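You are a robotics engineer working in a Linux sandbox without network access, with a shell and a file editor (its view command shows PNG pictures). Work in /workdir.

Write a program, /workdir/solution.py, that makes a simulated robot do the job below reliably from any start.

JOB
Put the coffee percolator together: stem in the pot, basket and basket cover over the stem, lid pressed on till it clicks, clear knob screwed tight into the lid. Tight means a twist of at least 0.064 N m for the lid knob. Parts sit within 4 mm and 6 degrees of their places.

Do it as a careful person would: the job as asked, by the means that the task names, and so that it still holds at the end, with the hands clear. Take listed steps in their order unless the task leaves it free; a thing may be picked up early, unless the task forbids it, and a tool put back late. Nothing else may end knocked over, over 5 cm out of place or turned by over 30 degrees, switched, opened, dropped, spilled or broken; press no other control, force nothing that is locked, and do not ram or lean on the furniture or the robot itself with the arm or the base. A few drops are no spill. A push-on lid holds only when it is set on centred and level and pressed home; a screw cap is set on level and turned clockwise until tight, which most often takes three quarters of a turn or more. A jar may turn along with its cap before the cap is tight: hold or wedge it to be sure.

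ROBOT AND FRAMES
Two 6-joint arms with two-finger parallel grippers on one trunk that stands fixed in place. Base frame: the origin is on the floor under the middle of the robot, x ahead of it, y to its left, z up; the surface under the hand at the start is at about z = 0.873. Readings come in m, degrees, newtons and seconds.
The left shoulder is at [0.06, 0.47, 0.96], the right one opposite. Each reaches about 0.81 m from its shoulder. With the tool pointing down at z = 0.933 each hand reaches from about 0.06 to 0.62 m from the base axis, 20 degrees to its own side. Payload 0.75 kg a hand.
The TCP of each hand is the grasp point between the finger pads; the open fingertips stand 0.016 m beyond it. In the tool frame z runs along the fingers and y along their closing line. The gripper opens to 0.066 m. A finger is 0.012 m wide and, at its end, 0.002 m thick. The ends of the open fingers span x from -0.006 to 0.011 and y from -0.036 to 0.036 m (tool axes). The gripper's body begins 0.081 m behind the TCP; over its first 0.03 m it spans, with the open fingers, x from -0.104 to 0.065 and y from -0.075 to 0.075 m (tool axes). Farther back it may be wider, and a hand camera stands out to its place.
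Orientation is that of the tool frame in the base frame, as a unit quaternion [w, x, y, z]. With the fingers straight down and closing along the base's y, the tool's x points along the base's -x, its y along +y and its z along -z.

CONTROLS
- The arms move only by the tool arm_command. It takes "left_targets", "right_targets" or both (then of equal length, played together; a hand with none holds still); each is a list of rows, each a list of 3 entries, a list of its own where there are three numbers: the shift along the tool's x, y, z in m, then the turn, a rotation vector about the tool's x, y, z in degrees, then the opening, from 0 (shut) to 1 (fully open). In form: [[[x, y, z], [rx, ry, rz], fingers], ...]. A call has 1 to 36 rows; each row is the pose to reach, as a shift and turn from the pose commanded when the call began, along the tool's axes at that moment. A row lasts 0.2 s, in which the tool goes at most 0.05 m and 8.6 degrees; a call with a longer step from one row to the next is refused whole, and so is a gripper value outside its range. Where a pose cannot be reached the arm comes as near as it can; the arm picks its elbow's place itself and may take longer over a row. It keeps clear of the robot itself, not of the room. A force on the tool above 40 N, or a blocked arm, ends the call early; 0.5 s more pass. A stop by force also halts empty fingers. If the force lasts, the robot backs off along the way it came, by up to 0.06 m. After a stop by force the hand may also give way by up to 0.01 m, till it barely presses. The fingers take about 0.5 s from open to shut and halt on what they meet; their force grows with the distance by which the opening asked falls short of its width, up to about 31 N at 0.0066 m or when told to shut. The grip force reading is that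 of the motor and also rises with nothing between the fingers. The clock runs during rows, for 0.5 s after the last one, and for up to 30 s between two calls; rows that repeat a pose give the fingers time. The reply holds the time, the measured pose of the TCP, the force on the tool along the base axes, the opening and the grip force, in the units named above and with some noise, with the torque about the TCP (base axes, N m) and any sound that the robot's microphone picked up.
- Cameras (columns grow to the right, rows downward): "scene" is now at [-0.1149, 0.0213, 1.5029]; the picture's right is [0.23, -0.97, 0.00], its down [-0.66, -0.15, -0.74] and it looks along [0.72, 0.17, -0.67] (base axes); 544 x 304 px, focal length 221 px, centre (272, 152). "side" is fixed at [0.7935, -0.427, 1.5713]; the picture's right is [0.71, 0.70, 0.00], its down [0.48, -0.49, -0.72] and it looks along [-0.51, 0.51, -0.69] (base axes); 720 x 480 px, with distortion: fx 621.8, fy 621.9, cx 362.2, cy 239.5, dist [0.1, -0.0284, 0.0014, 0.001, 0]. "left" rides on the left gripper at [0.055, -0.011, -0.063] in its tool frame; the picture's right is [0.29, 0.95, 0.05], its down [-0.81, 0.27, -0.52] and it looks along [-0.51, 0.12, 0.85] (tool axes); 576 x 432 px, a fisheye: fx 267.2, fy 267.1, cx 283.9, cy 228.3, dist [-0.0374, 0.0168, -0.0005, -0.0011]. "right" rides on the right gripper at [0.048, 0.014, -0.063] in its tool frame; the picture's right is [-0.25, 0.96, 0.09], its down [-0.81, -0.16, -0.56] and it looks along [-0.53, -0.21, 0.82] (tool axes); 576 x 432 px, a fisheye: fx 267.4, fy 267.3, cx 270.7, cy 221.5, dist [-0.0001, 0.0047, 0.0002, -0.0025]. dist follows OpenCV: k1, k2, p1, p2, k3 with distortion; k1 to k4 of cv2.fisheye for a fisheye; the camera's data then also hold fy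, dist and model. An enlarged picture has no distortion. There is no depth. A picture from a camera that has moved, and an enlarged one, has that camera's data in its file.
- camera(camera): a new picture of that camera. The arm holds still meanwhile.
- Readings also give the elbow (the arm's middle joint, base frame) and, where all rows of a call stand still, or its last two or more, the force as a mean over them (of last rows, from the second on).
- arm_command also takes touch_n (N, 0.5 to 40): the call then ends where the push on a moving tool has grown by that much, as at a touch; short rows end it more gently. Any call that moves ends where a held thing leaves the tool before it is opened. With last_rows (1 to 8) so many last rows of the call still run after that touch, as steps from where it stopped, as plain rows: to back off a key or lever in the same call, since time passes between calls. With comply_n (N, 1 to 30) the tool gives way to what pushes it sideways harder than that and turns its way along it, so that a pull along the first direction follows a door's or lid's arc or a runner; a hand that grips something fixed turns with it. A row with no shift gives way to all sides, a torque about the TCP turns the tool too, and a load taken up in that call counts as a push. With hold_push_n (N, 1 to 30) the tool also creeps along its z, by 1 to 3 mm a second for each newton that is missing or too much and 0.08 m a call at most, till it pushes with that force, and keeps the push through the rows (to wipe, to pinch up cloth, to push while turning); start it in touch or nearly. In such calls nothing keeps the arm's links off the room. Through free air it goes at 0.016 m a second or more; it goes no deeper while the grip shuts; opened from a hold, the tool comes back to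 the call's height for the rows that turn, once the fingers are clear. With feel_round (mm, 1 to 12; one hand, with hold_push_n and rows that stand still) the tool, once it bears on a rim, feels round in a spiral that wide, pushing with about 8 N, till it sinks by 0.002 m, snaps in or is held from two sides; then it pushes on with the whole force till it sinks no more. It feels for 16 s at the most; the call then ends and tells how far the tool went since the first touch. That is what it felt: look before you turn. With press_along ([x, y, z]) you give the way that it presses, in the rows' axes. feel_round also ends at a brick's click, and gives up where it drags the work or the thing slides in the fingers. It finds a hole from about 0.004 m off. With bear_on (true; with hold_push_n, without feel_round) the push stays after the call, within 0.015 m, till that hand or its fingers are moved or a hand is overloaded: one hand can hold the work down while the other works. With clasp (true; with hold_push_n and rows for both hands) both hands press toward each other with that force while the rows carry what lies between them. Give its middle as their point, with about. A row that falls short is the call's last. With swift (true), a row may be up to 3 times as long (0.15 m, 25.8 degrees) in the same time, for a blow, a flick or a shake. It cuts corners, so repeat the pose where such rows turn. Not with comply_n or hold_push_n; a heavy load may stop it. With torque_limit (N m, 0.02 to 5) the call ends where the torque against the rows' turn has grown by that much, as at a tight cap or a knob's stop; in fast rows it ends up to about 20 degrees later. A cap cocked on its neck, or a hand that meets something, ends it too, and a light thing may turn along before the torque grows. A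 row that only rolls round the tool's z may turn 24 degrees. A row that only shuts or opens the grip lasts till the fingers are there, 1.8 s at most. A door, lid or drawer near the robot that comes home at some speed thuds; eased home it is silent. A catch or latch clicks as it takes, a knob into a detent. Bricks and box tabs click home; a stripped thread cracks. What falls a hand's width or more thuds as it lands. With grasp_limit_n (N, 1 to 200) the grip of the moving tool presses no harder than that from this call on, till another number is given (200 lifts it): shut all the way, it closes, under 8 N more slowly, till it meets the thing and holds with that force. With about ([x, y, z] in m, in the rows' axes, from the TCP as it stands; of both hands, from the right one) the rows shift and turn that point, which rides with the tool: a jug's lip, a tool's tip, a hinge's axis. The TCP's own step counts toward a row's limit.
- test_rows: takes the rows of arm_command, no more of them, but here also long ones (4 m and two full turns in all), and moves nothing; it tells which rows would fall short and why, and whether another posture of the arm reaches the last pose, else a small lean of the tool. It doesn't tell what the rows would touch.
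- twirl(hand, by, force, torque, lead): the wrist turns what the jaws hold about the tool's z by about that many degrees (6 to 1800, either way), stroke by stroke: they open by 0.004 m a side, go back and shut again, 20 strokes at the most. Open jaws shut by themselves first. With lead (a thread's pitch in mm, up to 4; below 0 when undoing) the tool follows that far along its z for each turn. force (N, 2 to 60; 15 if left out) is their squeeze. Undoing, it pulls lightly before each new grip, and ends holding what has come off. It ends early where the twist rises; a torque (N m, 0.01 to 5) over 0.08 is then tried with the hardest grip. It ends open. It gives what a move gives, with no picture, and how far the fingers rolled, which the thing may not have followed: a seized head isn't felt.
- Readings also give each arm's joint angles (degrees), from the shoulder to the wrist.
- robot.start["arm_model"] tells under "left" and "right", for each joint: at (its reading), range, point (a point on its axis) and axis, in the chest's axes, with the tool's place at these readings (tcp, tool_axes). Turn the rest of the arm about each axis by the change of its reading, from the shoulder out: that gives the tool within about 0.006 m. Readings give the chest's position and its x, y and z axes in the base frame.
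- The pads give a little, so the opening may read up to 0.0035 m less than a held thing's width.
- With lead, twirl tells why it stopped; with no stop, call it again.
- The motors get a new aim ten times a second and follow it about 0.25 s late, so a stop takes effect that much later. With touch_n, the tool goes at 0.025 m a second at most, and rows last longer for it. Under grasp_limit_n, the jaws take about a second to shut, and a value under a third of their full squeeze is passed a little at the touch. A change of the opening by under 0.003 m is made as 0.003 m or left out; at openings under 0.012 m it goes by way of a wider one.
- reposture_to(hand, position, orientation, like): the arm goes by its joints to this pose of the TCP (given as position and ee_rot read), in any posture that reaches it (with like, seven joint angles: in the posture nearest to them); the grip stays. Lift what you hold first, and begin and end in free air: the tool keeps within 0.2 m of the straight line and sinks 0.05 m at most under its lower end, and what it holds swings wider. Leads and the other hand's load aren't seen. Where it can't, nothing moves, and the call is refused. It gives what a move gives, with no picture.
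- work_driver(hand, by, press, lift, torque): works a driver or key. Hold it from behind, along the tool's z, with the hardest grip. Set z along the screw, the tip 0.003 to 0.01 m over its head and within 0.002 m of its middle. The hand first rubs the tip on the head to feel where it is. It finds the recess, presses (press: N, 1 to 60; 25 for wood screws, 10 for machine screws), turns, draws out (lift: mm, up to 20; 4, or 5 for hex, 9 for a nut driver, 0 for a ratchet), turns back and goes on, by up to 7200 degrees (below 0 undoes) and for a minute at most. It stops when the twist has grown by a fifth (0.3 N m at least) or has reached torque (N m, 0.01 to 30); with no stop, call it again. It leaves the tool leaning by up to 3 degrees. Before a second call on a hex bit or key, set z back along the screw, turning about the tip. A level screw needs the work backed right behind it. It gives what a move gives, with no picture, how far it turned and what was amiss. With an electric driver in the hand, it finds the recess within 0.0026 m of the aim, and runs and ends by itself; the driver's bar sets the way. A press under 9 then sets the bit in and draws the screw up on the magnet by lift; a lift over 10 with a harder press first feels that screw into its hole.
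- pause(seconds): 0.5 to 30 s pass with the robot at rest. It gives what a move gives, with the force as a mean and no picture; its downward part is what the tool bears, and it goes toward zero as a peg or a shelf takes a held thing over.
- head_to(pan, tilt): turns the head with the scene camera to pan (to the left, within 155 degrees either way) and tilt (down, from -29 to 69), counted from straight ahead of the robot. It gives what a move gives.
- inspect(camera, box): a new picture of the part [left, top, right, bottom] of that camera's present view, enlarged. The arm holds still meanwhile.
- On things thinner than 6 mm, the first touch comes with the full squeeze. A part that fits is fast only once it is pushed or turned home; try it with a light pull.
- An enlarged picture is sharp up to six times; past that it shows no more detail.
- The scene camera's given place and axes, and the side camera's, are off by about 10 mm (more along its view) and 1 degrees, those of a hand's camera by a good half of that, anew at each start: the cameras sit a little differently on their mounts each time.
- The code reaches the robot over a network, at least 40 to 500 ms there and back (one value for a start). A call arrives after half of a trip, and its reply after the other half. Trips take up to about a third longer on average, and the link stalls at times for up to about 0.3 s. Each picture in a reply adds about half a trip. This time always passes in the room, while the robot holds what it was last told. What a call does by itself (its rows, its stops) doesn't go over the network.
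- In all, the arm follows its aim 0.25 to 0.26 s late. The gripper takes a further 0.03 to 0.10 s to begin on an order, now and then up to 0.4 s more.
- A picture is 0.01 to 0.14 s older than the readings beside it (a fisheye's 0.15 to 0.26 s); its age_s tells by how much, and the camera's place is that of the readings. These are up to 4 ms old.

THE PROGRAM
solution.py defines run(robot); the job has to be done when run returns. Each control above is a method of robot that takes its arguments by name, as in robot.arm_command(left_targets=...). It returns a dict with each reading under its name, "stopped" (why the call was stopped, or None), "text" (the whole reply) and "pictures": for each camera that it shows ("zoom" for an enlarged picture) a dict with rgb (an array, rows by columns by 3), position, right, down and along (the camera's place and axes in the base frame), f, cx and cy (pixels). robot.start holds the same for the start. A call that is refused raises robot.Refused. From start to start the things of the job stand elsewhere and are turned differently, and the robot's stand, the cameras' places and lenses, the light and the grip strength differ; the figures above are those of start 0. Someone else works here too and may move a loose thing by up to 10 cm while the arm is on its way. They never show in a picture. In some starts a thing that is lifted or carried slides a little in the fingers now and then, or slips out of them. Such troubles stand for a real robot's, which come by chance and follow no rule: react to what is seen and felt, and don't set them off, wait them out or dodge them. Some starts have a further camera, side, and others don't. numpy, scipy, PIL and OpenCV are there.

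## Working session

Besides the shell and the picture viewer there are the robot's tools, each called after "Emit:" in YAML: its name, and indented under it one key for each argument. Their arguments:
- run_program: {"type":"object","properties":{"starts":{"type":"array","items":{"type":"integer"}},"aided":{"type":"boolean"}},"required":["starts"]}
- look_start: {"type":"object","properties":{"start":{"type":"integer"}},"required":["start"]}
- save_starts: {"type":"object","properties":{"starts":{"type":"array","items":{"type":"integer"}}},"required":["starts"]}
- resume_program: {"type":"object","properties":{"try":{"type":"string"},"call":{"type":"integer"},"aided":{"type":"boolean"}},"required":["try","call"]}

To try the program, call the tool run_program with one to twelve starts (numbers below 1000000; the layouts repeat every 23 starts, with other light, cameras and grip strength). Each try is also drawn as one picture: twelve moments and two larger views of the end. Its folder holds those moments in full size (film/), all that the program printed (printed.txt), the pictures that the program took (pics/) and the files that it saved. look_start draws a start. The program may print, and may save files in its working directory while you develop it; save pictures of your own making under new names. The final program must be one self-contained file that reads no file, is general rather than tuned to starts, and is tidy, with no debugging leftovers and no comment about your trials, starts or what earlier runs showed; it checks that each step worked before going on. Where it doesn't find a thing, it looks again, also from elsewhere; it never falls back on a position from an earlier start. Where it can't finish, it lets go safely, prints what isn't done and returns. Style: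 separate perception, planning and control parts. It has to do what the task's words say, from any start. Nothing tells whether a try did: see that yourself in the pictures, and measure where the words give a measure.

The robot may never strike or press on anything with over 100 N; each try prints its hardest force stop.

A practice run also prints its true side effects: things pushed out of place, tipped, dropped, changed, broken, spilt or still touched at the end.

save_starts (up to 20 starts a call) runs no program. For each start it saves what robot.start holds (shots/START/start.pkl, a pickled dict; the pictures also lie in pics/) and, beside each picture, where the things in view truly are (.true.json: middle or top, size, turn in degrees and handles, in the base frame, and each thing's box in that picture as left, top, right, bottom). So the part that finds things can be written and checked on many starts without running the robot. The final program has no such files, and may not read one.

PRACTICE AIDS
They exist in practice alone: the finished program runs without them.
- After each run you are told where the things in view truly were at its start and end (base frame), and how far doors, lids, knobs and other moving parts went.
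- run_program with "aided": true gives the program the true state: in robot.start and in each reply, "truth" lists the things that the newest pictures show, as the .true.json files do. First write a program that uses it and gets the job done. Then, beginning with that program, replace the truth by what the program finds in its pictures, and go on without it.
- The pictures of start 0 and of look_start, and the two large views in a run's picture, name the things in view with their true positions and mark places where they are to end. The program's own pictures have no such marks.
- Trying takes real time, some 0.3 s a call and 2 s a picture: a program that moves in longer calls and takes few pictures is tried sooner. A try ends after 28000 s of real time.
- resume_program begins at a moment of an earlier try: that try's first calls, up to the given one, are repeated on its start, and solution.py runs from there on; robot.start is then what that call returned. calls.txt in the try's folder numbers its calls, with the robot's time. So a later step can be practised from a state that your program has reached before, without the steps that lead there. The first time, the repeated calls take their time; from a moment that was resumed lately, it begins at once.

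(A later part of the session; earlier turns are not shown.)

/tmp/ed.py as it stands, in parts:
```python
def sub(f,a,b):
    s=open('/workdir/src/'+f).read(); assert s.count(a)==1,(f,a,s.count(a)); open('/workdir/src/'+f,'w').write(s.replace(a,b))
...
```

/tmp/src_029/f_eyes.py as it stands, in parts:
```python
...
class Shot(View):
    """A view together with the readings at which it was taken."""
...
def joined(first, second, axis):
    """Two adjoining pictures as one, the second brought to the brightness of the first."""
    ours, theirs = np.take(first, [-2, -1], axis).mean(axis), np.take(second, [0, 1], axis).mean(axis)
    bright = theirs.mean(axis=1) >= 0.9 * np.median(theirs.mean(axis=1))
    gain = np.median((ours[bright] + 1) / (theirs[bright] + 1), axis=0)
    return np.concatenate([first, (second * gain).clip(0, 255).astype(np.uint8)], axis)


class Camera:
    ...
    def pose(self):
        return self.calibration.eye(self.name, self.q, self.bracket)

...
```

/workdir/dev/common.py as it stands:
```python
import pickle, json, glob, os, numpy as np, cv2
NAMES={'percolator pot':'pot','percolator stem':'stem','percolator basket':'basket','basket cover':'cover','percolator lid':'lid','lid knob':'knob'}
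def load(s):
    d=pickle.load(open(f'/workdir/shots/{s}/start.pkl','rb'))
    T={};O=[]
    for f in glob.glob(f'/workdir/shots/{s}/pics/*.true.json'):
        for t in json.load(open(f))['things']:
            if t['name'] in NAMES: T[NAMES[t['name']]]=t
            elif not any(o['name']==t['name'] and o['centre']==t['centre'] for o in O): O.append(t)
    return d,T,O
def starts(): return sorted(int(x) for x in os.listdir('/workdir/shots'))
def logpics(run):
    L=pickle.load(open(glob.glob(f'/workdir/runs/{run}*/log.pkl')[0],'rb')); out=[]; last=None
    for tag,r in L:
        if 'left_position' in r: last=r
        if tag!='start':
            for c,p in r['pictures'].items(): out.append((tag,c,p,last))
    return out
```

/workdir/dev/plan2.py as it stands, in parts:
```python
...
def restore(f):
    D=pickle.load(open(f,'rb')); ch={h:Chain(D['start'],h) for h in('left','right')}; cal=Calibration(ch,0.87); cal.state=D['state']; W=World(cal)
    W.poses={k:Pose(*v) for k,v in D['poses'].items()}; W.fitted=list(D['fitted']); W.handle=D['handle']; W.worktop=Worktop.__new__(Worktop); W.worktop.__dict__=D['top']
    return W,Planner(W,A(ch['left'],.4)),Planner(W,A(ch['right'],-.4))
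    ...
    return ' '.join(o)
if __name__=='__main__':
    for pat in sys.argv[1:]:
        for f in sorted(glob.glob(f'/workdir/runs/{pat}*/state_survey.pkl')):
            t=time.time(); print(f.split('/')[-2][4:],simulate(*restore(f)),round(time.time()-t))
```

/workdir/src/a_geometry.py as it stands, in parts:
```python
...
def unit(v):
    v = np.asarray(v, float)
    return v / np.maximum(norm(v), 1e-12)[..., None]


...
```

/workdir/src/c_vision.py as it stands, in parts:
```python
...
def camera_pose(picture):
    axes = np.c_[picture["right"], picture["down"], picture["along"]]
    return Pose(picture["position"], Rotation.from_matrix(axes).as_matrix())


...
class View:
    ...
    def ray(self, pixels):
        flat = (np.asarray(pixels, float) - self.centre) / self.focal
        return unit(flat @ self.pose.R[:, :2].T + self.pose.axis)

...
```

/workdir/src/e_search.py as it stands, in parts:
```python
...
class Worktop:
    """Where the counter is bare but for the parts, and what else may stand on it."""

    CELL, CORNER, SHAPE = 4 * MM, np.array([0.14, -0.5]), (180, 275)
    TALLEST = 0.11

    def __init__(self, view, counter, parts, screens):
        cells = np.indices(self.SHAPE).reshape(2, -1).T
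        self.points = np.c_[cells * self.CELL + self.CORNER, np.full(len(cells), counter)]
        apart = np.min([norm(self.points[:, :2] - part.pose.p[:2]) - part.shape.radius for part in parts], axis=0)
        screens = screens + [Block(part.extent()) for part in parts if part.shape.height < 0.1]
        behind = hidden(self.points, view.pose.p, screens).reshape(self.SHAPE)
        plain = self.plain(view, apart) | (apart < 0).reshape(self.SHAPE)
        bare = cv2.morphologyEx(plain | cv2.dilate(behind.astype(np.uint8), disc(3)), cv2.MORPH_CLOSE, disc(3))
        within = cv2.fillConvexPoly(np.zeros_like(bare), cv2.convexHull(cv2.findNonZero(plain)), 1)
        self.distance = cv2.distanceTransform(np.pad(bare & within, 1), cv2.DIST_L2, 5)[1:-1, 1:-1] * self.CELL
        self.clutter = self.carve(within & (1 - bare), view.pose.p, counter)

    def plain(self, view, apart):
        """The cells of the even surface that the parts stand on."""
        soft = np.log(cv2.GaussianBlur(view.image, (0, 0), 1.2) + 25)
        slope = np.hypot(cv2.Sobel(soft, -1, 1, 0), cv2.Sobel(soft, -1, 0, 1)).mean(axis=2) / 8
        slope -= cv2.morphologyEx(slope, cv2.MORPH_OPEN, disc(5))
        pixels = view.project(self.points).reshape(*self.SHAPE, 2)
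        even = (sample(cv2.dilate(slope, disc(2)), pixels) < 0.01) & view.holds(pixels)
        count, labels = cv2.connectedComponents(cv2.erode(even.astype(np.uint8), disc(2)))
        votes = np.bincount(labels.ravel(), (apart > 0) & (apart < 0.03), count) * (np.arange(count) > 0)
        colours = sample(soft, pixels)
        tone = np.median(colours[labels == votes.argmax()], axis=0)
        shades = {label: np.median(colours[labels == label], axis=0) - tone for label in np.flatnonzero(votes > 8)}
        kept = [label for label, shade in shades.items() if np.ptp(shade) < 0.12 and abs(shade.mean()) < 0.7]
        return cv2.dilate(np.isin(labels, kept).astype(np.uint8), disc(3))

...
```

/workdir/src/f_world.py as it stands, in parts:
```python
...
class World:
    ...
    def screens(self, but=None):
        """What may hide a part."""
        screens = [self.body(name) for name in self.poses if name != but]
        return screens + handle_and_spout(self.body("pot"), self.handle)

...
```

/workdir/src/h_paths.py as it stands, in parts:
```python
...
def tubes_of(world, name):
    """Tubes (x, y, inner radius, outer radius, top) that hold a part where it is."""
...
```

View /workdir/view/m.png

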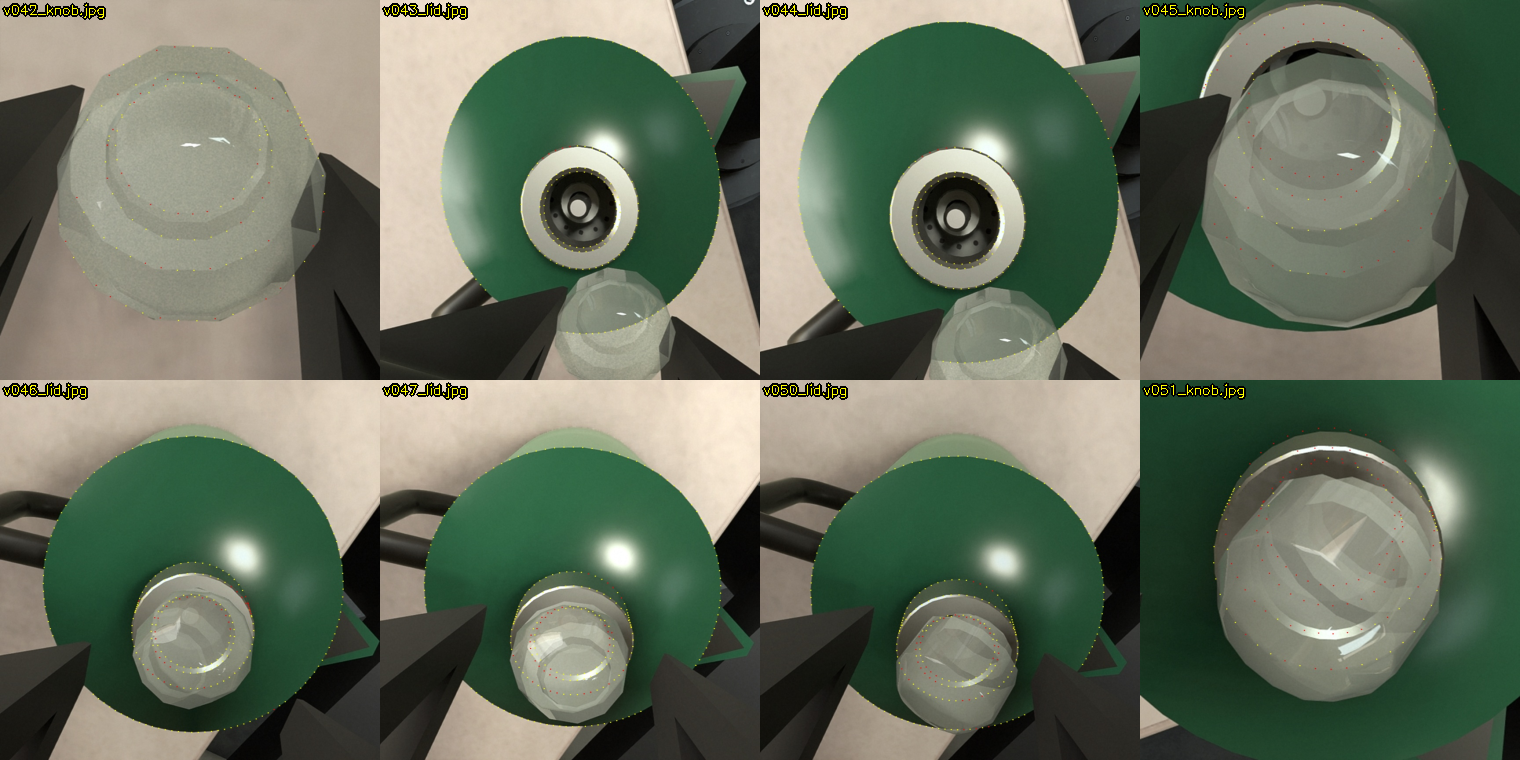

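```bash
cd /workdir && cat src/c_vision.py src/b_shapes.py; cat dev/lib.py
```

```text
# ---------------------------------------------------------------------------
# Perception: fitting shapes to the edges in a picture
# ---------------------------------------------------------------------------

def camera_pose(picture):
    axes = np.c_[picture["right"], picture["down"], picture["along"]]
    return Pose(picture["position"], Rotation.from_matrix(axes).as_matrix())


def sample(image, pixels):
    return cv2.remap(image, pixels.astype(np.float32), None, cv2.INTER_LINEAR,
                     borderMode=cv2.BORDER_REPLICATE)


class View:
    """A picture without distortion, and the pose of its camera."""

    SLANTS = 12

    def __init__(self, picture, pose):
        self.rgb, self.focal, self.pose = picture["rgb"], picture["f"], pose
        self.centre = np.array([picture["cx"], picture["cy"]]) - 0.5
        self.size = np.array(self.rgb.shape[1::-1])
        self.image = cv2.GaussianBlur(self.rgb.astype(np.float32), (0, 0), 0.7)
        self._distances = None

    def project(self, points):
        local = self.pose.to_local(points)
        return local[..., :2] / np.maximum(local[..., 2:], 1e-4) * self.focal + self.centre

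    def ray(self, pixels):
        flat = (np.asarray(pixels, float) - self.centre) / self.focal
        return unit(flat @ self.pose.R[:, :2].T + self.pose.axis)

    def holds(self, pixels, margin=3):
        return np.all((pixels >= margin) & (pixels <= self.size - 1 - margin), axis=-1)

    def pixels_per_metre(self, point):
        return self.focal / max(self.pose.to_local(point)[2], 0.02)

    def trace(self, points, tangents):
        """Pixels of edge points, and the edges' normals in the picture."""
        pixels = self.project(points)
        along = unit(self.project(points + tangents * 1e-4) - pixels)
        return pixels, np.c_[-along[:, 1], along[:, 0]]

    def slant_of(self, normals):
        angle = np.arctan2(normals[:, 1], normals[:, 0])
        return np.rint(angle / np.pi * self.SLANTS).astype(int) % self.SLANTS

    def distances(self):
        """For each slant and pixel: how far the nearest edge of that slant is."""
        if self._distances is None:
            soft = cv2.GaussianBlur(self.image, (0, 0), 1.0)
            gx, gy = cv2.Sobel(soft, -1, 1, 0) / 8, cv2.Sobel(soft, -1, 0, 1) / 8
            third = np.full(3, 1 / 3, np.float32)
            a, b = (gx * gx - gy * gy) @ third, (2 * gx * gy) @ third
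            angle, strength = 0.5 * np.arctan2(b, a), np.sqrt(np.hypot(a, b))
            grid = np.dstack(np.indices(angle.shape, dtype=np.float32)[::-1])
            across = np.dstack([np.cos(angle), np.sin(angle)])
            beside = {k: sample(strength, grid + k * across) for k in (-3, -1, 1, 3)}
            edge = ((strength >= np.maximum(beside[-1], beside[1]))
                    & (strength - np.minimum(beside[-3], beside[3]) > 0.9))
            rows, columns = np.nonzero(edge)
            maps = np.ones((self.SLANTS,) + edge.shape, np.uint8)
            for k, plain in enumerate(maps):
                alike = abs(wrap(2 * (angle[edge] - k * np.pi / self.SLANTS))) < 2 * np.pi / self.SLANTS
                plain[rows[alike], columns[alike]] = 0
            self._distances = np.array([cv2.distanceTransform(m, cv2.DIST_L2, 3) for m in maps])
        return self._distances

    def agreement(self, pixels, slants, spread):
        """How well edges of these slants lie at these pixels; mere clutter counts less."""
        inside = self.holds(pixels, 0)
        x, y = np.moveaxis(np.rint(pixels * inside[..., None]).astype(int), -1, 0)
        along, across = [np.exp(-0.5 * (self.distances()[k, y, x].clip(0, 6 * spread) / spread) ** 2)
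                         for k in (slants, (slants + self.SLANTS // 2) % self.SLANTS)]
        return along * (1 - 0.4 * across) * inside

    def match(self, pixels, normals, spread):
        """Offset along each normal to the likeliest edge, and its weight from 0 to 1."""
        reach = int(np.ceil(3 * spread)) + 2
        steps = np.arange(-reach, reach + 1.0)
        line = pixels[:, None] + steps[None, :, None] * normals[:, None]
        along = np.c_[normals[:, 1], -normals[:, 0]][:, None]
        strip = sum(sample(self.image, line + k * along) for k in range(-2, 3)) / 5
        slope = np.sqrt((((strip[:, 2:] - strip[:, :-2]) / 2) ** 2).mean(axis=2))
        a, b, c = slope[:, :-2], slope[:, 1:-1], slope[:, 2:]
        peak = (b > a) & (b >= c)
        offset = steps[2:-2] + peak * 0.5 * (a - c) / np.minimum(a - 2 * b + c, -1e-6)
        weight = peak * b ** 4 / (b ** 4 + 1.6 ** 4) * np.exp(-0.5 * (offset / spread) ** 2)
        best = np.arange(len(pixels)), (weight * b ** 0.3).argmax(axis=1)
        return offset[best], weight[best]

    def open_outline(self, body, screens):
        """The body's edge points that are in the picture and behind none of the screens."""
        points, tangents = body.outline(self.pose.p)
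        shown = self.holds(self.project(points))
        for screen in screens:
            shown &= ~screen.hides(points, self.pose.p)
        return points[shown], tangents[shown], shown.mean() if len(shown) else 0.0


class Sighting(Body):
    """A body as fitted in one view.

    score: share of its open outline that lies on edges; shown: share of the outline that is open;
    weight: inverse covariance of a shift and turn of its pose.
    """

    def __init__(self, shape, pose, eye, score=0.0, shown=0.0, weight=None):
        super().__init__(shape, pose)
        self.eye, self.score, self.shown, self.weight = eye, score, shown, weight

    def merit(self):
        return self.score * min(1.0, 0.7 + self.shown)

    def sure(self):
        return self.score > (0.42 if self.shape.clear else 0.52) and self.shown > 0.15


def refine(view, body, screens, spread, tilt=3 * DEG, upright=UP):
    """Pulls a body onto the edges that lie within about spread pixels of its outline."""
    pose = body.pose
    for width in np.r_[spread, np.geomspace(max(spread, 1.2), 1.2, 9), 1.2]:
        points, tangents, shown = view.open_outline(Body(body.shape, pose), screens)
        if len(points) < 20:
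            return Sighting(body.shape, pose, view.pose)
        pixels, normals = view.trace(points, tangents)
        offset, weight = view.match(pixels, normals, width)
        local = view.pose.to_local(points)
        pull = np.c_[normals, -(normals * local[:, :2]).sum(1) / local[:, 2]] @ view.pose.R.T
        pull *= view.focal / local[:, 2:]
        J = np.c_[pull, np.cross(points - pose.p, pull)]
        stiffness = weight / (2 * width) ** 2
        H = J.T @ (J * stiffness[:, None])
        prior = np.diag([0.01 ** -2] * 3 + [tilt ** -2] * 3)
        prior[3:, 3:] += np.outer(pose.axis, pose.axis) * 1e4
        righting = np.r_[0, 0, 0, np.cross(pose.axis, upright)] / tilt ** 2
        pose = pose.nudged(np.linalg.solve(H + prior, J.T @ (stiffness * offset) + righting))
    return Sighting(body.shape, pose, view.pose, weight.mean(), shown, H)


def best_apart(places, scores, apart, count):
    """Indices of the best scores whose places lie some way apart."""
    scores, chosen = np.array(scores, float), []
    while len(chosen) < count and len(scores) and scores.max() > -np.inf:
        chosen.append(int(scores.argmax()))
        scores[norm(places - places[chosen[-1]]) < apart] = -np.inf
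    return chosen


def lattice(*axes):
    return np.stack(np.meshgrid(*axes), axis=-1).reshape(-1, len(axes))


def search_shift(view, body, screens, steps, counts, keep):
    """The body at its best shifts, up to so many steps across and along the line of sight."""
    points, tangents, _ = view.open_outline(body, screens)
    if len(points) < 20:
        return [body]
    stride = len(points) // 150 + 1
    points, tangents = points[::stride], tangents[::stride]
    slants = view.slant_of(view.trace(points, tangents)[1])
    pivot = body.at(body.shape.pivot)
    weight = np.exp(-abs((points - pivot) @ body.pose.axis) / 0.06)
    grid = lattice(*[np.arange(-count, count + 1) for count in counts])
    axes = swing(view.pose.axis, unit(pivot - view.pose.p)) @ view.pose.R
    shifts = (grid * steps) @ axes.T
    spread = max(1.2, 0.6 * steps[0] * view.pixels_per_metre(pivot))
    scores = view.agreement(view.project(points + shifts[:, None]), slants, spread) @ weight
    return [Body(body.shape, body.pose.shifted(shifts[i])) for i in best_apart(grid, scores, 1.9, keep)]


def search_tilt(view, body, screens, reach):
    """The body at its best tilt about its pivot."""
    points, tangents, _ = view.open_outline(body, screens)
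    if len(points) < 20:
        return body
    pivot = body.at(body.shape.pivot)
    side = np.linspace(-reach, reach, 21)
    tilts = lattice(side, side, [0]) @ body.pose.R.T
    moved = points + np.cross(tilts[:, None], points - pivot)
    spread = max(1.5, 0.05 * reach * body.shape.height * view.pixels_per_metre(pivot))
    scores = view.agreement(view.project(moved), view.slant_of(view.trace(points, tangents)[1]), spread)
    R = turn(tilts[scores.sum(axis=1).argmax()])
    return Body(body.shape, Pose(pivot + R @ (body.pose.p - pivot), R @ body.pose.R))


def locate(view, guess, screens, reach, tilt=3 * DEG, depth=None):
    """The best sighting of a body within reach, and within about twice tilt, of a guess."""
    step = np.clip(reach / 8, 1 * MM, 2.5 * MM)
    stretch = np.clip(0.7 * norm(guess.pose.p - view.pose.p) / guess.shape.radius, 1, 12)
    steps = step * np.array([1, 1, stretch])
    counts = np.ceil([reach, reach, reach if depth is None else depth] / steps)
    sightings = []
    for body in search_shift(view, guess, screens, steps, counts, 4):
        body = search_shift(view, body, screens, steps / 2.5, (3, 3, 3), 1)[0]
        if body.shape.height > 0.1:
            body = search_tilt(view, body, screens, 2 * tilt)
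        spread = np.clip(1.2 * MM * view.pixels_per_metre(body.at(body.shape.pivot)), 2, 5)
        sightings.append(refine(view, body, screens, spread, tilt, guess.pose.axis))
    return max(sightings, key=Sighting.merit)
# ---------------------------------------------------------------------------
# Perception: the shapes of the parts and of the fingers
# ---------------------------------------------------------------------------

class Shape:
    """A solid of revolution about z, its foot at z = 0.

    profile: corners (radius, height) in mm; rings: the corners that show as circles;
    sides: the corners that begin a face with a visible limb; pivot: height of its plainest ring.
    """

    def __init__(self, profile, rings, sides, pivot, clear=False, scale=1.0):
        self.drawing = (profile, rings, sides, pivot, clear)
        self.profile = np.array(profile, float) * MM * scale
        self.rings, self.sides, self.clear, self.scale = rings, sides, clear, scale
        self.pivot = pivot * MM * scale
        self.radius, self.height = self.profile.max(axis=0)

    def scaled(self, scale):
        return Shape(*self.drawing, scale)

    def outline(self, eye):
        """Points and tangents of the edges that show from the eye (all in the shape's frame)."""
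        points, tangents = [], []
        for r, z in self.profile[self.rings]:
            a = np.linspace(0, 2 * np.pi, int(np.clip(3 * r / MM, 30, 120)), endpoint=False)
            points.append(np.c_[r * np.cos(a), r * np.sin(a), z + 0 * a])
            tangents.append(np.c_[-np.sin(a), np.cos(a), 0 * a])
        for i in self.sides:
            (r0, z0), (r1, z1) = self.profile[i:i + 2]
            cosine = (r0 + (r1 - r0) / (z1 - z0) * (eye[2] - z0)) / max(norm(eye[:2]), 1e-9)
            if abs(cosine) < 0.95:
                count = int(np.clip(np.hypot(z1 - z0, r1 - r0) / (1.5 * MM), 3, 50))
                for a in bearing(eye) + np.array([-1, 1]) * np.arccos(cosine):
                    foot, span = heading(a) * r0 + UP * z0, heading(a) * (r1 - r0) + UP * (z1 - z0)
                    points.append(foot + np.outer((np.arange(count) + 0.5) / count, span))
                    tangents.append(np.tile(unit(span), (count, 1)))
        points, tangents = np.vstack(points), np.vstack(tangents)
        shown = ~self.hides(points, eye)
        return points[shown], tangents[shown]

    def hides(self, points, eye):
        """Which of the points this solid hides from the eye."""
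        hidden = np.zeros(len(points), bool)
        if self.clear:
            return hidden
        length, ray = norm(eye - points), unit(eye - points)
        rr = (ray[:, :2] ** 2).sum(1)
        rp = (ray[:, :2] * points[:, :2]).sum(1)
        pp = (points[:, :2] ** 2).sum(1)
        with np.errstate(all="ignore"):
            for (r0, z0), (r1, z1) in zip(self.profile[:-1], self.profile[1:]):
                if z0 == z1:
                    t = (z0 - points[:, 2]) / ray[:, 2]
                    hits = [(t, (np.sqrt(rr * t * t + 2 * rp * t + pp) - r0) / (r1 - r0))]
                else:
                    slope = (r1 - r0) / (z1 - z0)
                    m, n = r0 + slope * (points[:, 2] - z0), slope * ray[:, 2]
                    a, b, c = rr - n * n, rp - m * n, pp - m * m
                    roots = [(sign * np.sqrt(b * b - a * c) - b) / a for sign in (-1, 1)]
                    hits = [(t, (points[:, 2] + t * ray[:, 2] - z0) / (z1 - z0)) for t in roots]
                for t, share in hits:
                    hidden |= (t > 0.35 * MM) & (t < length) & (share >= 0) & (share <= 1)
        return hidden


SHAPES = {
    "pot": Shape([(0, 0), (51.1, 0), (52.1, 1.45), (49.2, 132.75), (49.86, 132.75), (49.86, 134.95),
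                  (47.16, 134.95), (47.16, 132.75), (48, 132.75), (50, 13.1), (40.9, 6.55), (40.9, 3),
                  (0, 3)], rings=[2, 4, 5, 6, 7, 9, 10], sides=[2], pivot=134),
    "stem": Shape([(0, 0), (38.5, 0), (39.44, 3.2), (28.53, 9), (3.83, 20), (3.83, 59), (8.69, 63.65),
                   (3.83, 63.65), (3.83, 141.35), (2.71, 142.85), (0, 142.85)],
                  rings=[2, 3, 6, 8, 9], sides=[4, 7], pivot=3),
    "basket": Shape([(4.33, 0), (37.5, 0), (38.52, 1.95), (38.52, 44.33), (37.33, 44.33), (37.36, 2.7),
                     (6.75, 2.7), (6.75, 43.8), (6.25, 44.3), (4.33, 44.3), (4.33, 0)],
                    rings=[2, 3, 4, 5, 8, 9], sides=[2, 6], pivot=44),
    "cover": Shape([(4.3, 4), (41.67, 0), (40.86, 6.15), (7.71, 7.75), (7.71, 19), (7.22, 19.5),
                    (4.3, 19.5), (4.3, 4)], rings=[1, 2, 3, 5, 6], sides=[1, 3], pivot=6),
    "lid": Shape([(11.3, 15), (44.6, 0), (46, 7.6), (50, 7.6), (50.15, 9.7), (32.2, 17.3),
                  (18.14, 20.25), (18.14, 32.6), (17.7, 33.1), (12.37, 33.1), (11.3, 31.65), (11.3, 15)],
                 rings=[3, 4, 6, 7, 9, 10], sides=[6], pivot=10),
    "knob": Shape([(0, 0), (9.68, 0), (10.58, 1.2), (10.58, 6.6), (15.07, 6.6), (15.07, 20), (11.4, 25.8),
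                   (5.8, 28.4), (0, 28.4)], rings=[1, 3, 4, 5], sides=[2, 4, 5], pivot=12, clear=True),
}


class Body:
    """A shape at a pose."""

    def __init__(self, shape, pose):
        self.shape, self.pose = shape, pose

    def at(self, height):
        return self.pose.p + self.pose.axis * height

    @property
    def middle(self):
        return self.at(self.shape.height / 2)

    @property
    def top(self):
        return self.at(self.shape.height)

    def extent(self):
        """Some points that span the body."""
        round_about = np.array([heading(a) for a in np.arange(12) * np.pi / 6])
        return self.pose.to_world(np.vstack([round_about * r + UP * z for r, z in self.shape.profile]))

    def bottom(self):
        return self.extent()[:, 2].min()

    def crown(self):
        """Some points round the top of the body."""
        points = self.extent()
        return points[np.argsort(points @ self.pose.axis)[-24:]]

    def outline(self, eye):
        points, tangents = self.shape.outline(self.pose.to_local(eye))
        return self.pose.to_world(points), tangents @ self.pose.R.T

    def hides(self, points, eye):
        return self.shape.hides(self.pose.to_local(points), self.pose.to_local(eye))


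class Block:
    """The convex hull of some corners, grown by a margin."""

    def __init__(self, corners, margin=0.0):
        self.planes = ConvexHull(corners).equations - [0, 0, 0, margin]

    def hides(self, points, eye):
        height = points @ self.planes[:, :3].T + self.planes[:, 3]
        rise = (eye - points) @ self.planes[:, :3].T + 1e-12
        enter = np.where(rise < 0, -height / rise, 0).max(axis=1).clip(0, None)
        leave = np.where(rise > 0, -height / rise, 1).min(axis=1).clip(None, 1)
        return enter < leave


def hidden(points, eye, screens):
    """Which of the points any of the screens hides from the eye."""
    return np.any([np.zeros(len(points), bool)] + [screen.hides(points, eye) for screen in screens], axis=0)


# The middle line of the pot's handle as (radius, height), and the corners of the spout opposite to it.
HANDLE = MM * np.array([(52, 116), (78, 116), (89, 104), (86, 52), (77, 42), (54, 36)])
HANDLE_RADIUS = 6 * MM
SPOUT = MM * np.array([(-69, 0, 131), (-48, -15, 133), (-48, 15, 133), (-51, 0, 85)])


def handle_line(pot, angle):
    """Evenly spaced points along the middle of a handle that points that way."""
    marks = np.r_[0, np.cumsum(norm(np.diff(HANDLE, axis=0)))]
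    r, z = [np.interp(np.linspace(0, marks[-1], 40), marks, column) for column in HANDLE.T]
    return pot.pose.p + pot.shape.scale * (np.outer(r, heading(angle)) + np.outer(z, pot.pose.axis))


def spout_corners(pot, angle):
    return pot.pose.p + pot.shape.scale * SPOUT @ turn(UP * angle).T


def handle_and_spout(pot, angle):
    """Blocks that hide what the pot's handle and spout hide."""
    line, girth = handle_line(pot, angle), 1.3 * HANDLE_RADIUS * np.vstack([np.eye(3), -np.eye(3)])
    pieces = [(line[first:first + 11, None] + girth).reshape(-1, 3) for first in range(0, 40, 10)]
    return [Block(corners) for corners in pieces + [spout_corners(pot, angle)]]


# One finger in the tool frame; y counts outward from its gripping face.
FINGER_CORNERS = MM * np.array([
    (7.34, 0.36, 18.09), (7.01, 2.22, 18.51), (-2.54, 0.19, 17.77), (0.94, 2.21, 0.14),
    (-18.54, 7.55, -54.89), (9.46, 6.55, -42.77), (17.89, 6.43, -37.32), (-27.74, 7.18, -52.33),
    (17.71, 25.05, -34.03), (-2.54, 2.2, 17.77), (-27.74, 28, -52.33)])
FINGER_EDGES = [(1, 8), (0, 2), (2, 7), (3, 4), (3, 5), (0, 6)]


def finger_corners(gap):
    return [(FINGER_CORNERS + [0, gap / 2, 0]) * [1, side, 1] for side in (-1, 1)]


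class Fingers:
    """The edges of both fingers that their own camera sees, in the tool frame."""

    pivot, radius, height = 0.0, 0.05, 0.0

    def __init__(self, gap):
        self.gap = gap

    def outline(self, eye):
        points, tangents = [], []
        for corners in finger_corners(self.gap):
            for a, b in corners[np.array(FINGER_EDGES)]:
                shares = np.linspace(0.06, 0.85, 24) if norm(b - a) > 0.02 else np.linspace(0.2, 0.8, 10)
                points.append(a + np.outer(shares, b - a))
                tangents.append(np.tile(unit(b - a), (len(shares), 1)))
        return np.vstack(points), np.vstack(tangents)
import sys,glob,time,pickle; sys.path.insert(0,'/workdir/dev')
for _f in sorted(glob.glob('/workdir/src/*.py')): exec(compile(open(_f).read(),_f,'exec'))
from common import load,starts,logpics,NAMES
from mont import mont
np.set_printoptions(precision=3,suppress=True,linewidth=200)
def draw(v,bodies,screens=(),k=1.5,crop=True):
    im=cv2.resize(np.ascontiguousarray(v.rgb[...,::-1]),None,fx=k,fy=k,interpolation=cv2.INTER_CUBIC); U=[]
    for b in bodies if isinstance(bodies,list) else [bodies]:
        P,T,_=v.open_outline(b,screens)
        if len(P)==0: continue
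        u,n=v.trace(P,T); w=v.match(u,n,1.2)[1]; u=(u+.5)*k-.5; U.append(u)
        for i,x in enumerate(u): cv2.circle(im,tuple(np.rint(x*16).astype(int)),12,(0,0,255) if w[i]<0.4 else (0,255,255),-1,cv2.LINE_AA,4)
    if crop and U:
        u=np.vstack(U); a=np.maximum(u.min(0)-30,0).astype(int); b=np.maximum(u.max(0)+30,a+10).astype(int); im=im[a[1]:b[1],a[0]:b[0]]
    return im
def truebody(t,name,scale=1): return Body(SHAPES[name].scaled(scale),Pose(t['centre'][:2]+[(t['foot_top_z'][0]+t['foot_top_z'][1]+t['centre'][2])/3-SHAPES[name].height*scale/2]))
def truescale(T): return np.sum([T[k]['size'][2]+(T[k]['size'][1]+T[k]['size'][0] if k!='pot' else 0) for k in T])/np.sum([SHAPES[k].height+(4*SHAPES[k].radius if k!='pot' else 0) for k in T])
def unflat(t):
    if t[0]=='block': b=Block.__new__(Block); b.planes=t[1]; return b
    return Body(SHAPES[t[0]].scaled(t[1]),Pose(t[2],t[3]))
def kept(f):
    D=pickle.load(open(f,'rb')); v=View(dict(rgb=cv2.imdecode(D['png'],-1),f=D['f'],cx=D['c'][0],cy=D['c'][1]),Pose(D['p'],D['R'])); D['screens']=[unflat(s) for s in D['screens']]
    if 'guess' in D: D['guess']=unflat(D['guess'])
    return v,D
```

```bash
cd /workdir/dev && cat ed.py && python3 - <<'E'
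from ed import *
sub('e_search','''        slope = np.hypot(cv2.Sobel(soft, -1, 1, 0), cv2.Sobel(soft, -1, 0, 1)).mean(axis=2) / 8
''','''        across, down = cv2.Sobel(soft, -1, 1, 0), cv2.Sobel(soft, -1, 0, 1)
        upright_seam, level_seam = (slice(middle - 6, middle + 6) for middle in view.size // 2)
        across[:, upright_seam] = down[level_seam] = 0
        slope = np.hypot(across, down).mean(axis=2) / 8
''')
E
cat common.py | head -40; cat ../runs/032_start118/pics/006_zoom.json
```

```text
def sub(f,a,b):
    s=open('/workdir/src/'+f).read(); assert s.count(a)==1,(f,a,s.count(a)); open('/workdir/src/'+f,'w').write(s.replace(a,b))
def between(f,a,b,new):
    "replaces from the start of a up to the start of b (or the end)"
    s=open('/workdir/src/'+f).read(); assert s.count(a)==1,(f,a,s.count(a)); i=s.index(a); j=s.index(b,i+1) if b else len(s)
    open('/workdir/src/'+f,'w').write(s[:i]+new+s[j:])
import pickle, json, glob, os, numpy as np, cv2
NAMES={'percolator pot':'pot','percolator stem':'stem','percolator basket':'basket','basket cover':'cover','percolator lid':'lid','lid knob':'knob'}
def load(s):
    d=pickle.load(open(f'/workdir/shots/{s}/start.pkl','rb'))
    T={};O=[]
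    for f in glob.glob(f'/workdir/shots/{s}/pics/*.true.json'):
        for t in json.load(open(f))['things']:
            if t['name'] in NAMES: T[NAMES[t['name']]]=t
            elif not any(o['name']==t['name'] and o['centre']==t['centre'] for o in O): O.append(t)
    return d,T,O
def starts(): return sorted(int(x) for x in os.listdir('/workdir/shots'))
def logpics(run):
    L=pickle.load(open(glob.glob(f'/workdir/runs/{run}*/log.pkl')[0],'rb')); out=[]; last=None
    for tag,r in L:
        if 'left_position' in r: last=r
        if tag!='start':
            for c,p in r['pictures'].items(): out.append((tag,c,p,last))
    return out
{"position": [-0.1154, 0.0081, 1.4983], "right": [0.0878, -0.9961, 0.0], "down": [-0.7048, -0.0621, -0.7067], "along": [0.704, 0.062, -0.7075], "f": 1000.2, "cx": 504.0, "cy": 272.0, "age_s": 0.029}Traceback (most recent call last):
  File "<stdin>", line 2, in <module>
  File "/workdir/dev/ed.py", line 2, in sub
    s=open('/workdir/src/'+f).read(); assert s.count(a)==1,(f,a,s.count(a)); open('/workdir/src/'+f,'w').write(s.replace(a,b))
      ~~~~^^^^^^^^^^^^^^^^^^^
FileNotFoundError: [Errno 2] No such file or directory: '/workdir/src/e_search'
```

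```bash
cd /workdir/dev && python3 - <<'E'
from ed import *
sub('e_search.py','''        slope = np.hypot(cv2.Sobel(soft, -1, 1, 0), cv2.Sobel(soft, -1, 0, 1)).mean(axis=2) / 8
''','''        across, down = cv2.Sobel(soft, -1, 1, 0), cv2.Sobel(soft, -1, 0, 1)
        upright_seam, level_seam = (slice(middle - 6, middle + 6) for middle in view.size // 2)
        across[:, upright_seam] = down[level_seam] = 0
        slope = np.hypot(across, down).mean(axis=2) / 8
''')
E
cat > wt.py <<'E'
"recharts the worktop of earlier runs from their saved head pictures"
from plan2 import *
import json
def pic(f):
    d=json.load(open(f[:-3]+'json')); d['rgb']=cv2.imread(f)[...,::-1].copy(); return d
def rechart(d):
    W,L,R=restore(d+'/state_survey.pkl'); t=[pic(f) for f in sorted(glob.glob(d+'/pics/*_zoom.png'))[:4]]
    rows=[joined(a['rgb'],b['rgb'],1) for a,b in (t[:2],t[2:])]; p=dict(t[0],rgb=joined(*rows,0))
    v=Shot(p,'scene',None,camera_pose(p),W.calibration); W.worktop=Worktop(v,W.counter,list(map(W.body,W.poses)),W.screens()); return W,L,R,v
def picture(W,tag):
    T=W.worktop; im=np.dstack([(T.distance>0)*200+30]*3).astype(np.uint8); px=lambda p:tuple(((p[:2]-T.CORNER)/T.CELL)[::-1].astype(int))
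    for c in T.clutter: cv2.circle(im,px(c),1,(255,120,0),-1)
    for k in W.poses:
        for t in tubes_of(W,k): cv2.circle(im,px(np.array(t)),int(t[3]/T.CELL),(0,0,255),1)
    im=im[::-1,::-1].copy(); cv2.putText(im,tag,(5,175),0,0.45,(0,255,255)); return im
if __name__=='__main__':
    ims=[picture(rechart(f[:-17])[0],f.split('/')[-2]) for pat in sys.argv[1:] for f in sorted(glob.glob(f'/workdir/runs/{pat}*/state_survey.pkl'))]
    ims+=[0*ims[0]]*(-len(ims)%6); cv2.imwrite('/workdir/view/m.png',np.vstack([np.hstack(ims[i:i+6]) for i in range(0,len(ims),6)]))
E
python3 wt.py 029 030 032
```

```text
(no output)
```

View /workdir/view/m.png

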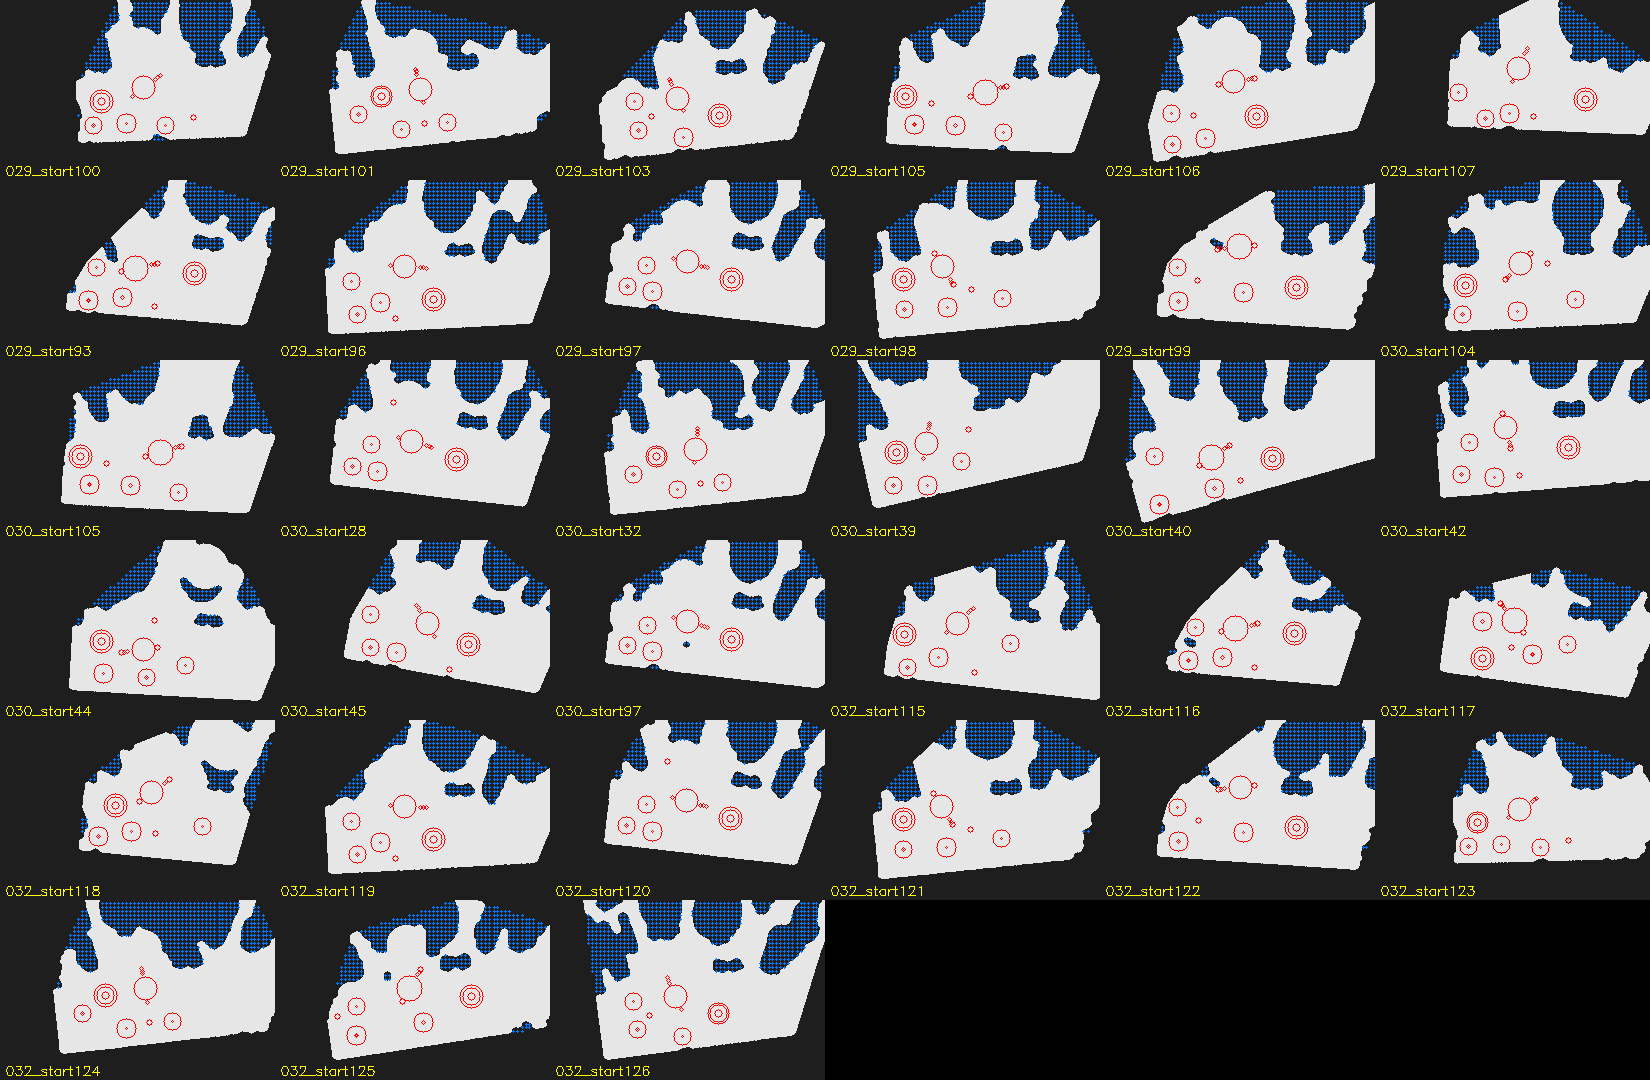

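```bash
cd /workdir/dev && python3 - <<'E'
from ed import *
sub('e_search.py','''        within = cv2.fillConvexPoly(''','''        patches = cv2.connectedComponents(1 - bare)[1]
        bare[np.bincount(patches.ravel())[patches] * self.CELL ** 2 < self.SPECK] = 1
        within = cv2.fillConvexPoly(''')
sub('e_search.py','''    TALLEST = 0.11
''','''    TALLEST, SPECK = 0.11, 0.04 ** 2
''')
sub('c_vision.py','''    def ray(self, pixels):
        flat = (np.asarray(pixels, float) - self.centre) / self.focal
        return unit(flat @ self.pose.R[:, :2].T + self.pose.axis)

''','')
E
python3 wt.py 030_start97 032_start116 032_start125 032_start122 029_start99 032_start118; grep -h -A1 "  aim " ../runs/03[012]*/log.txt | grep " knob sc" | cut -d']' -f2- | cut -c1-90
```

```text
   v57 knob sc 0.55 sh 0.84 lk 0.00 r8 d [ 0.  -0.2  0.1] tilt [ 0.4 -0.2]
   v46 knob sc 0.48 sh 0.85 lk 0.00 r8 d [-0.1 -0.3 -0.3] tilt [-0.3  0.2]
   v59 knob sc 0.49 sh 0.85 lk 0.00 r8 d [0.4 0.4 0.4] tilt [-0.1  0.2]
   v46 knob sc 0.58 sh 0.87 lk 0.00 r8 d [-0.1 -0.1  0.3] tilt [0.1 0.3]
   v45 knob sc 0.58 sh 0.88 lk 0.00 r8 d [ 0.3  1.5 -1. ] tilt [1.2 0.1]
   v44 knob sc 0.55 sh 0.85 lk 0.00 r8 d [-0.  -0.1 -0.9] tilt [-0.8  0.3]
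   v48 knob sc 0.57 sh 0.87 lk 0.00 r8 d [ 0.4 -0.3 -0.5] tilt [-0.6 -0.3]
   v55 knob sc 0.52 sh 0.86 lk 0.11 r8 d [-0.1 -0.3 -0.4] tilt [ 0.5 -0.3]
   v59 knob sc 0.58 sh 0.84 lk 0.00 r8 d [-0.  -0.2  0.2] tilt [-0.2 -0.4]
   v60 knob sc 0.46 sh 0.82 lk 0.00 r8 d [ 1.2 -0.5 -0.9] tilt [-0.7  0. ]
   v60 knob sc 0.53 sh 0.82 lk 0.00 r8 d [ 0.1  0.3 -0.3] tilt [-1.2  0.5]
   v71 knob sc 0.48 sh 0.85 lk 0.00 r8 d [ 0.2  0.5 -0.1] tilt [-0.1  0.6]
   v57 knob sc 0.55 sh 0.87 lk 0.00 r8 d [-0.  -0.2  0.1] tilt [0.3 0.1]
   v61 knob sc 0.46 sh 0.86 lk 0.00 r8 d [0.1 0.2 0.5] tilt [-0.   0.1]
   v61 knob sc 0.47 sh 0.85 lk 0.00 r8 d [-1.1  0.3  1.1] tilt [-0.   1.4]
   v46 knob sc 0.54 sh 0.86 lk 0.00 r8 d [0.  0.7 0.2] tilt [0.1 0.4]
   v68 knob sc 0.54 sh 0.84 lk 0.00 r8 d [-0.4  0.1  0.6] tilt [0.2 0.1]
   v48 knob sc 0.60 sh 0.81 lk 0.00 r8 d [ 0.9 -0.8 -0.7] tilt [-0.2 -0.4]
   v47 knob sc 0.53 sh 0.76 lk 0.00 r8 d [-0.2 -0.2  0.3] tilt [ 0.2 -0.5]
   v55 knob sc 0.50 sh 0.84 lk 0.00 r8 d [-0.7 -0.   0.7] tilt [-0.2  0.5]
   v45 knob sc 0.51 sh 0.89 lk 0.00 r8 d [-0.2 -5.5 -3.4] tilt [-0.2 -0.6]
```

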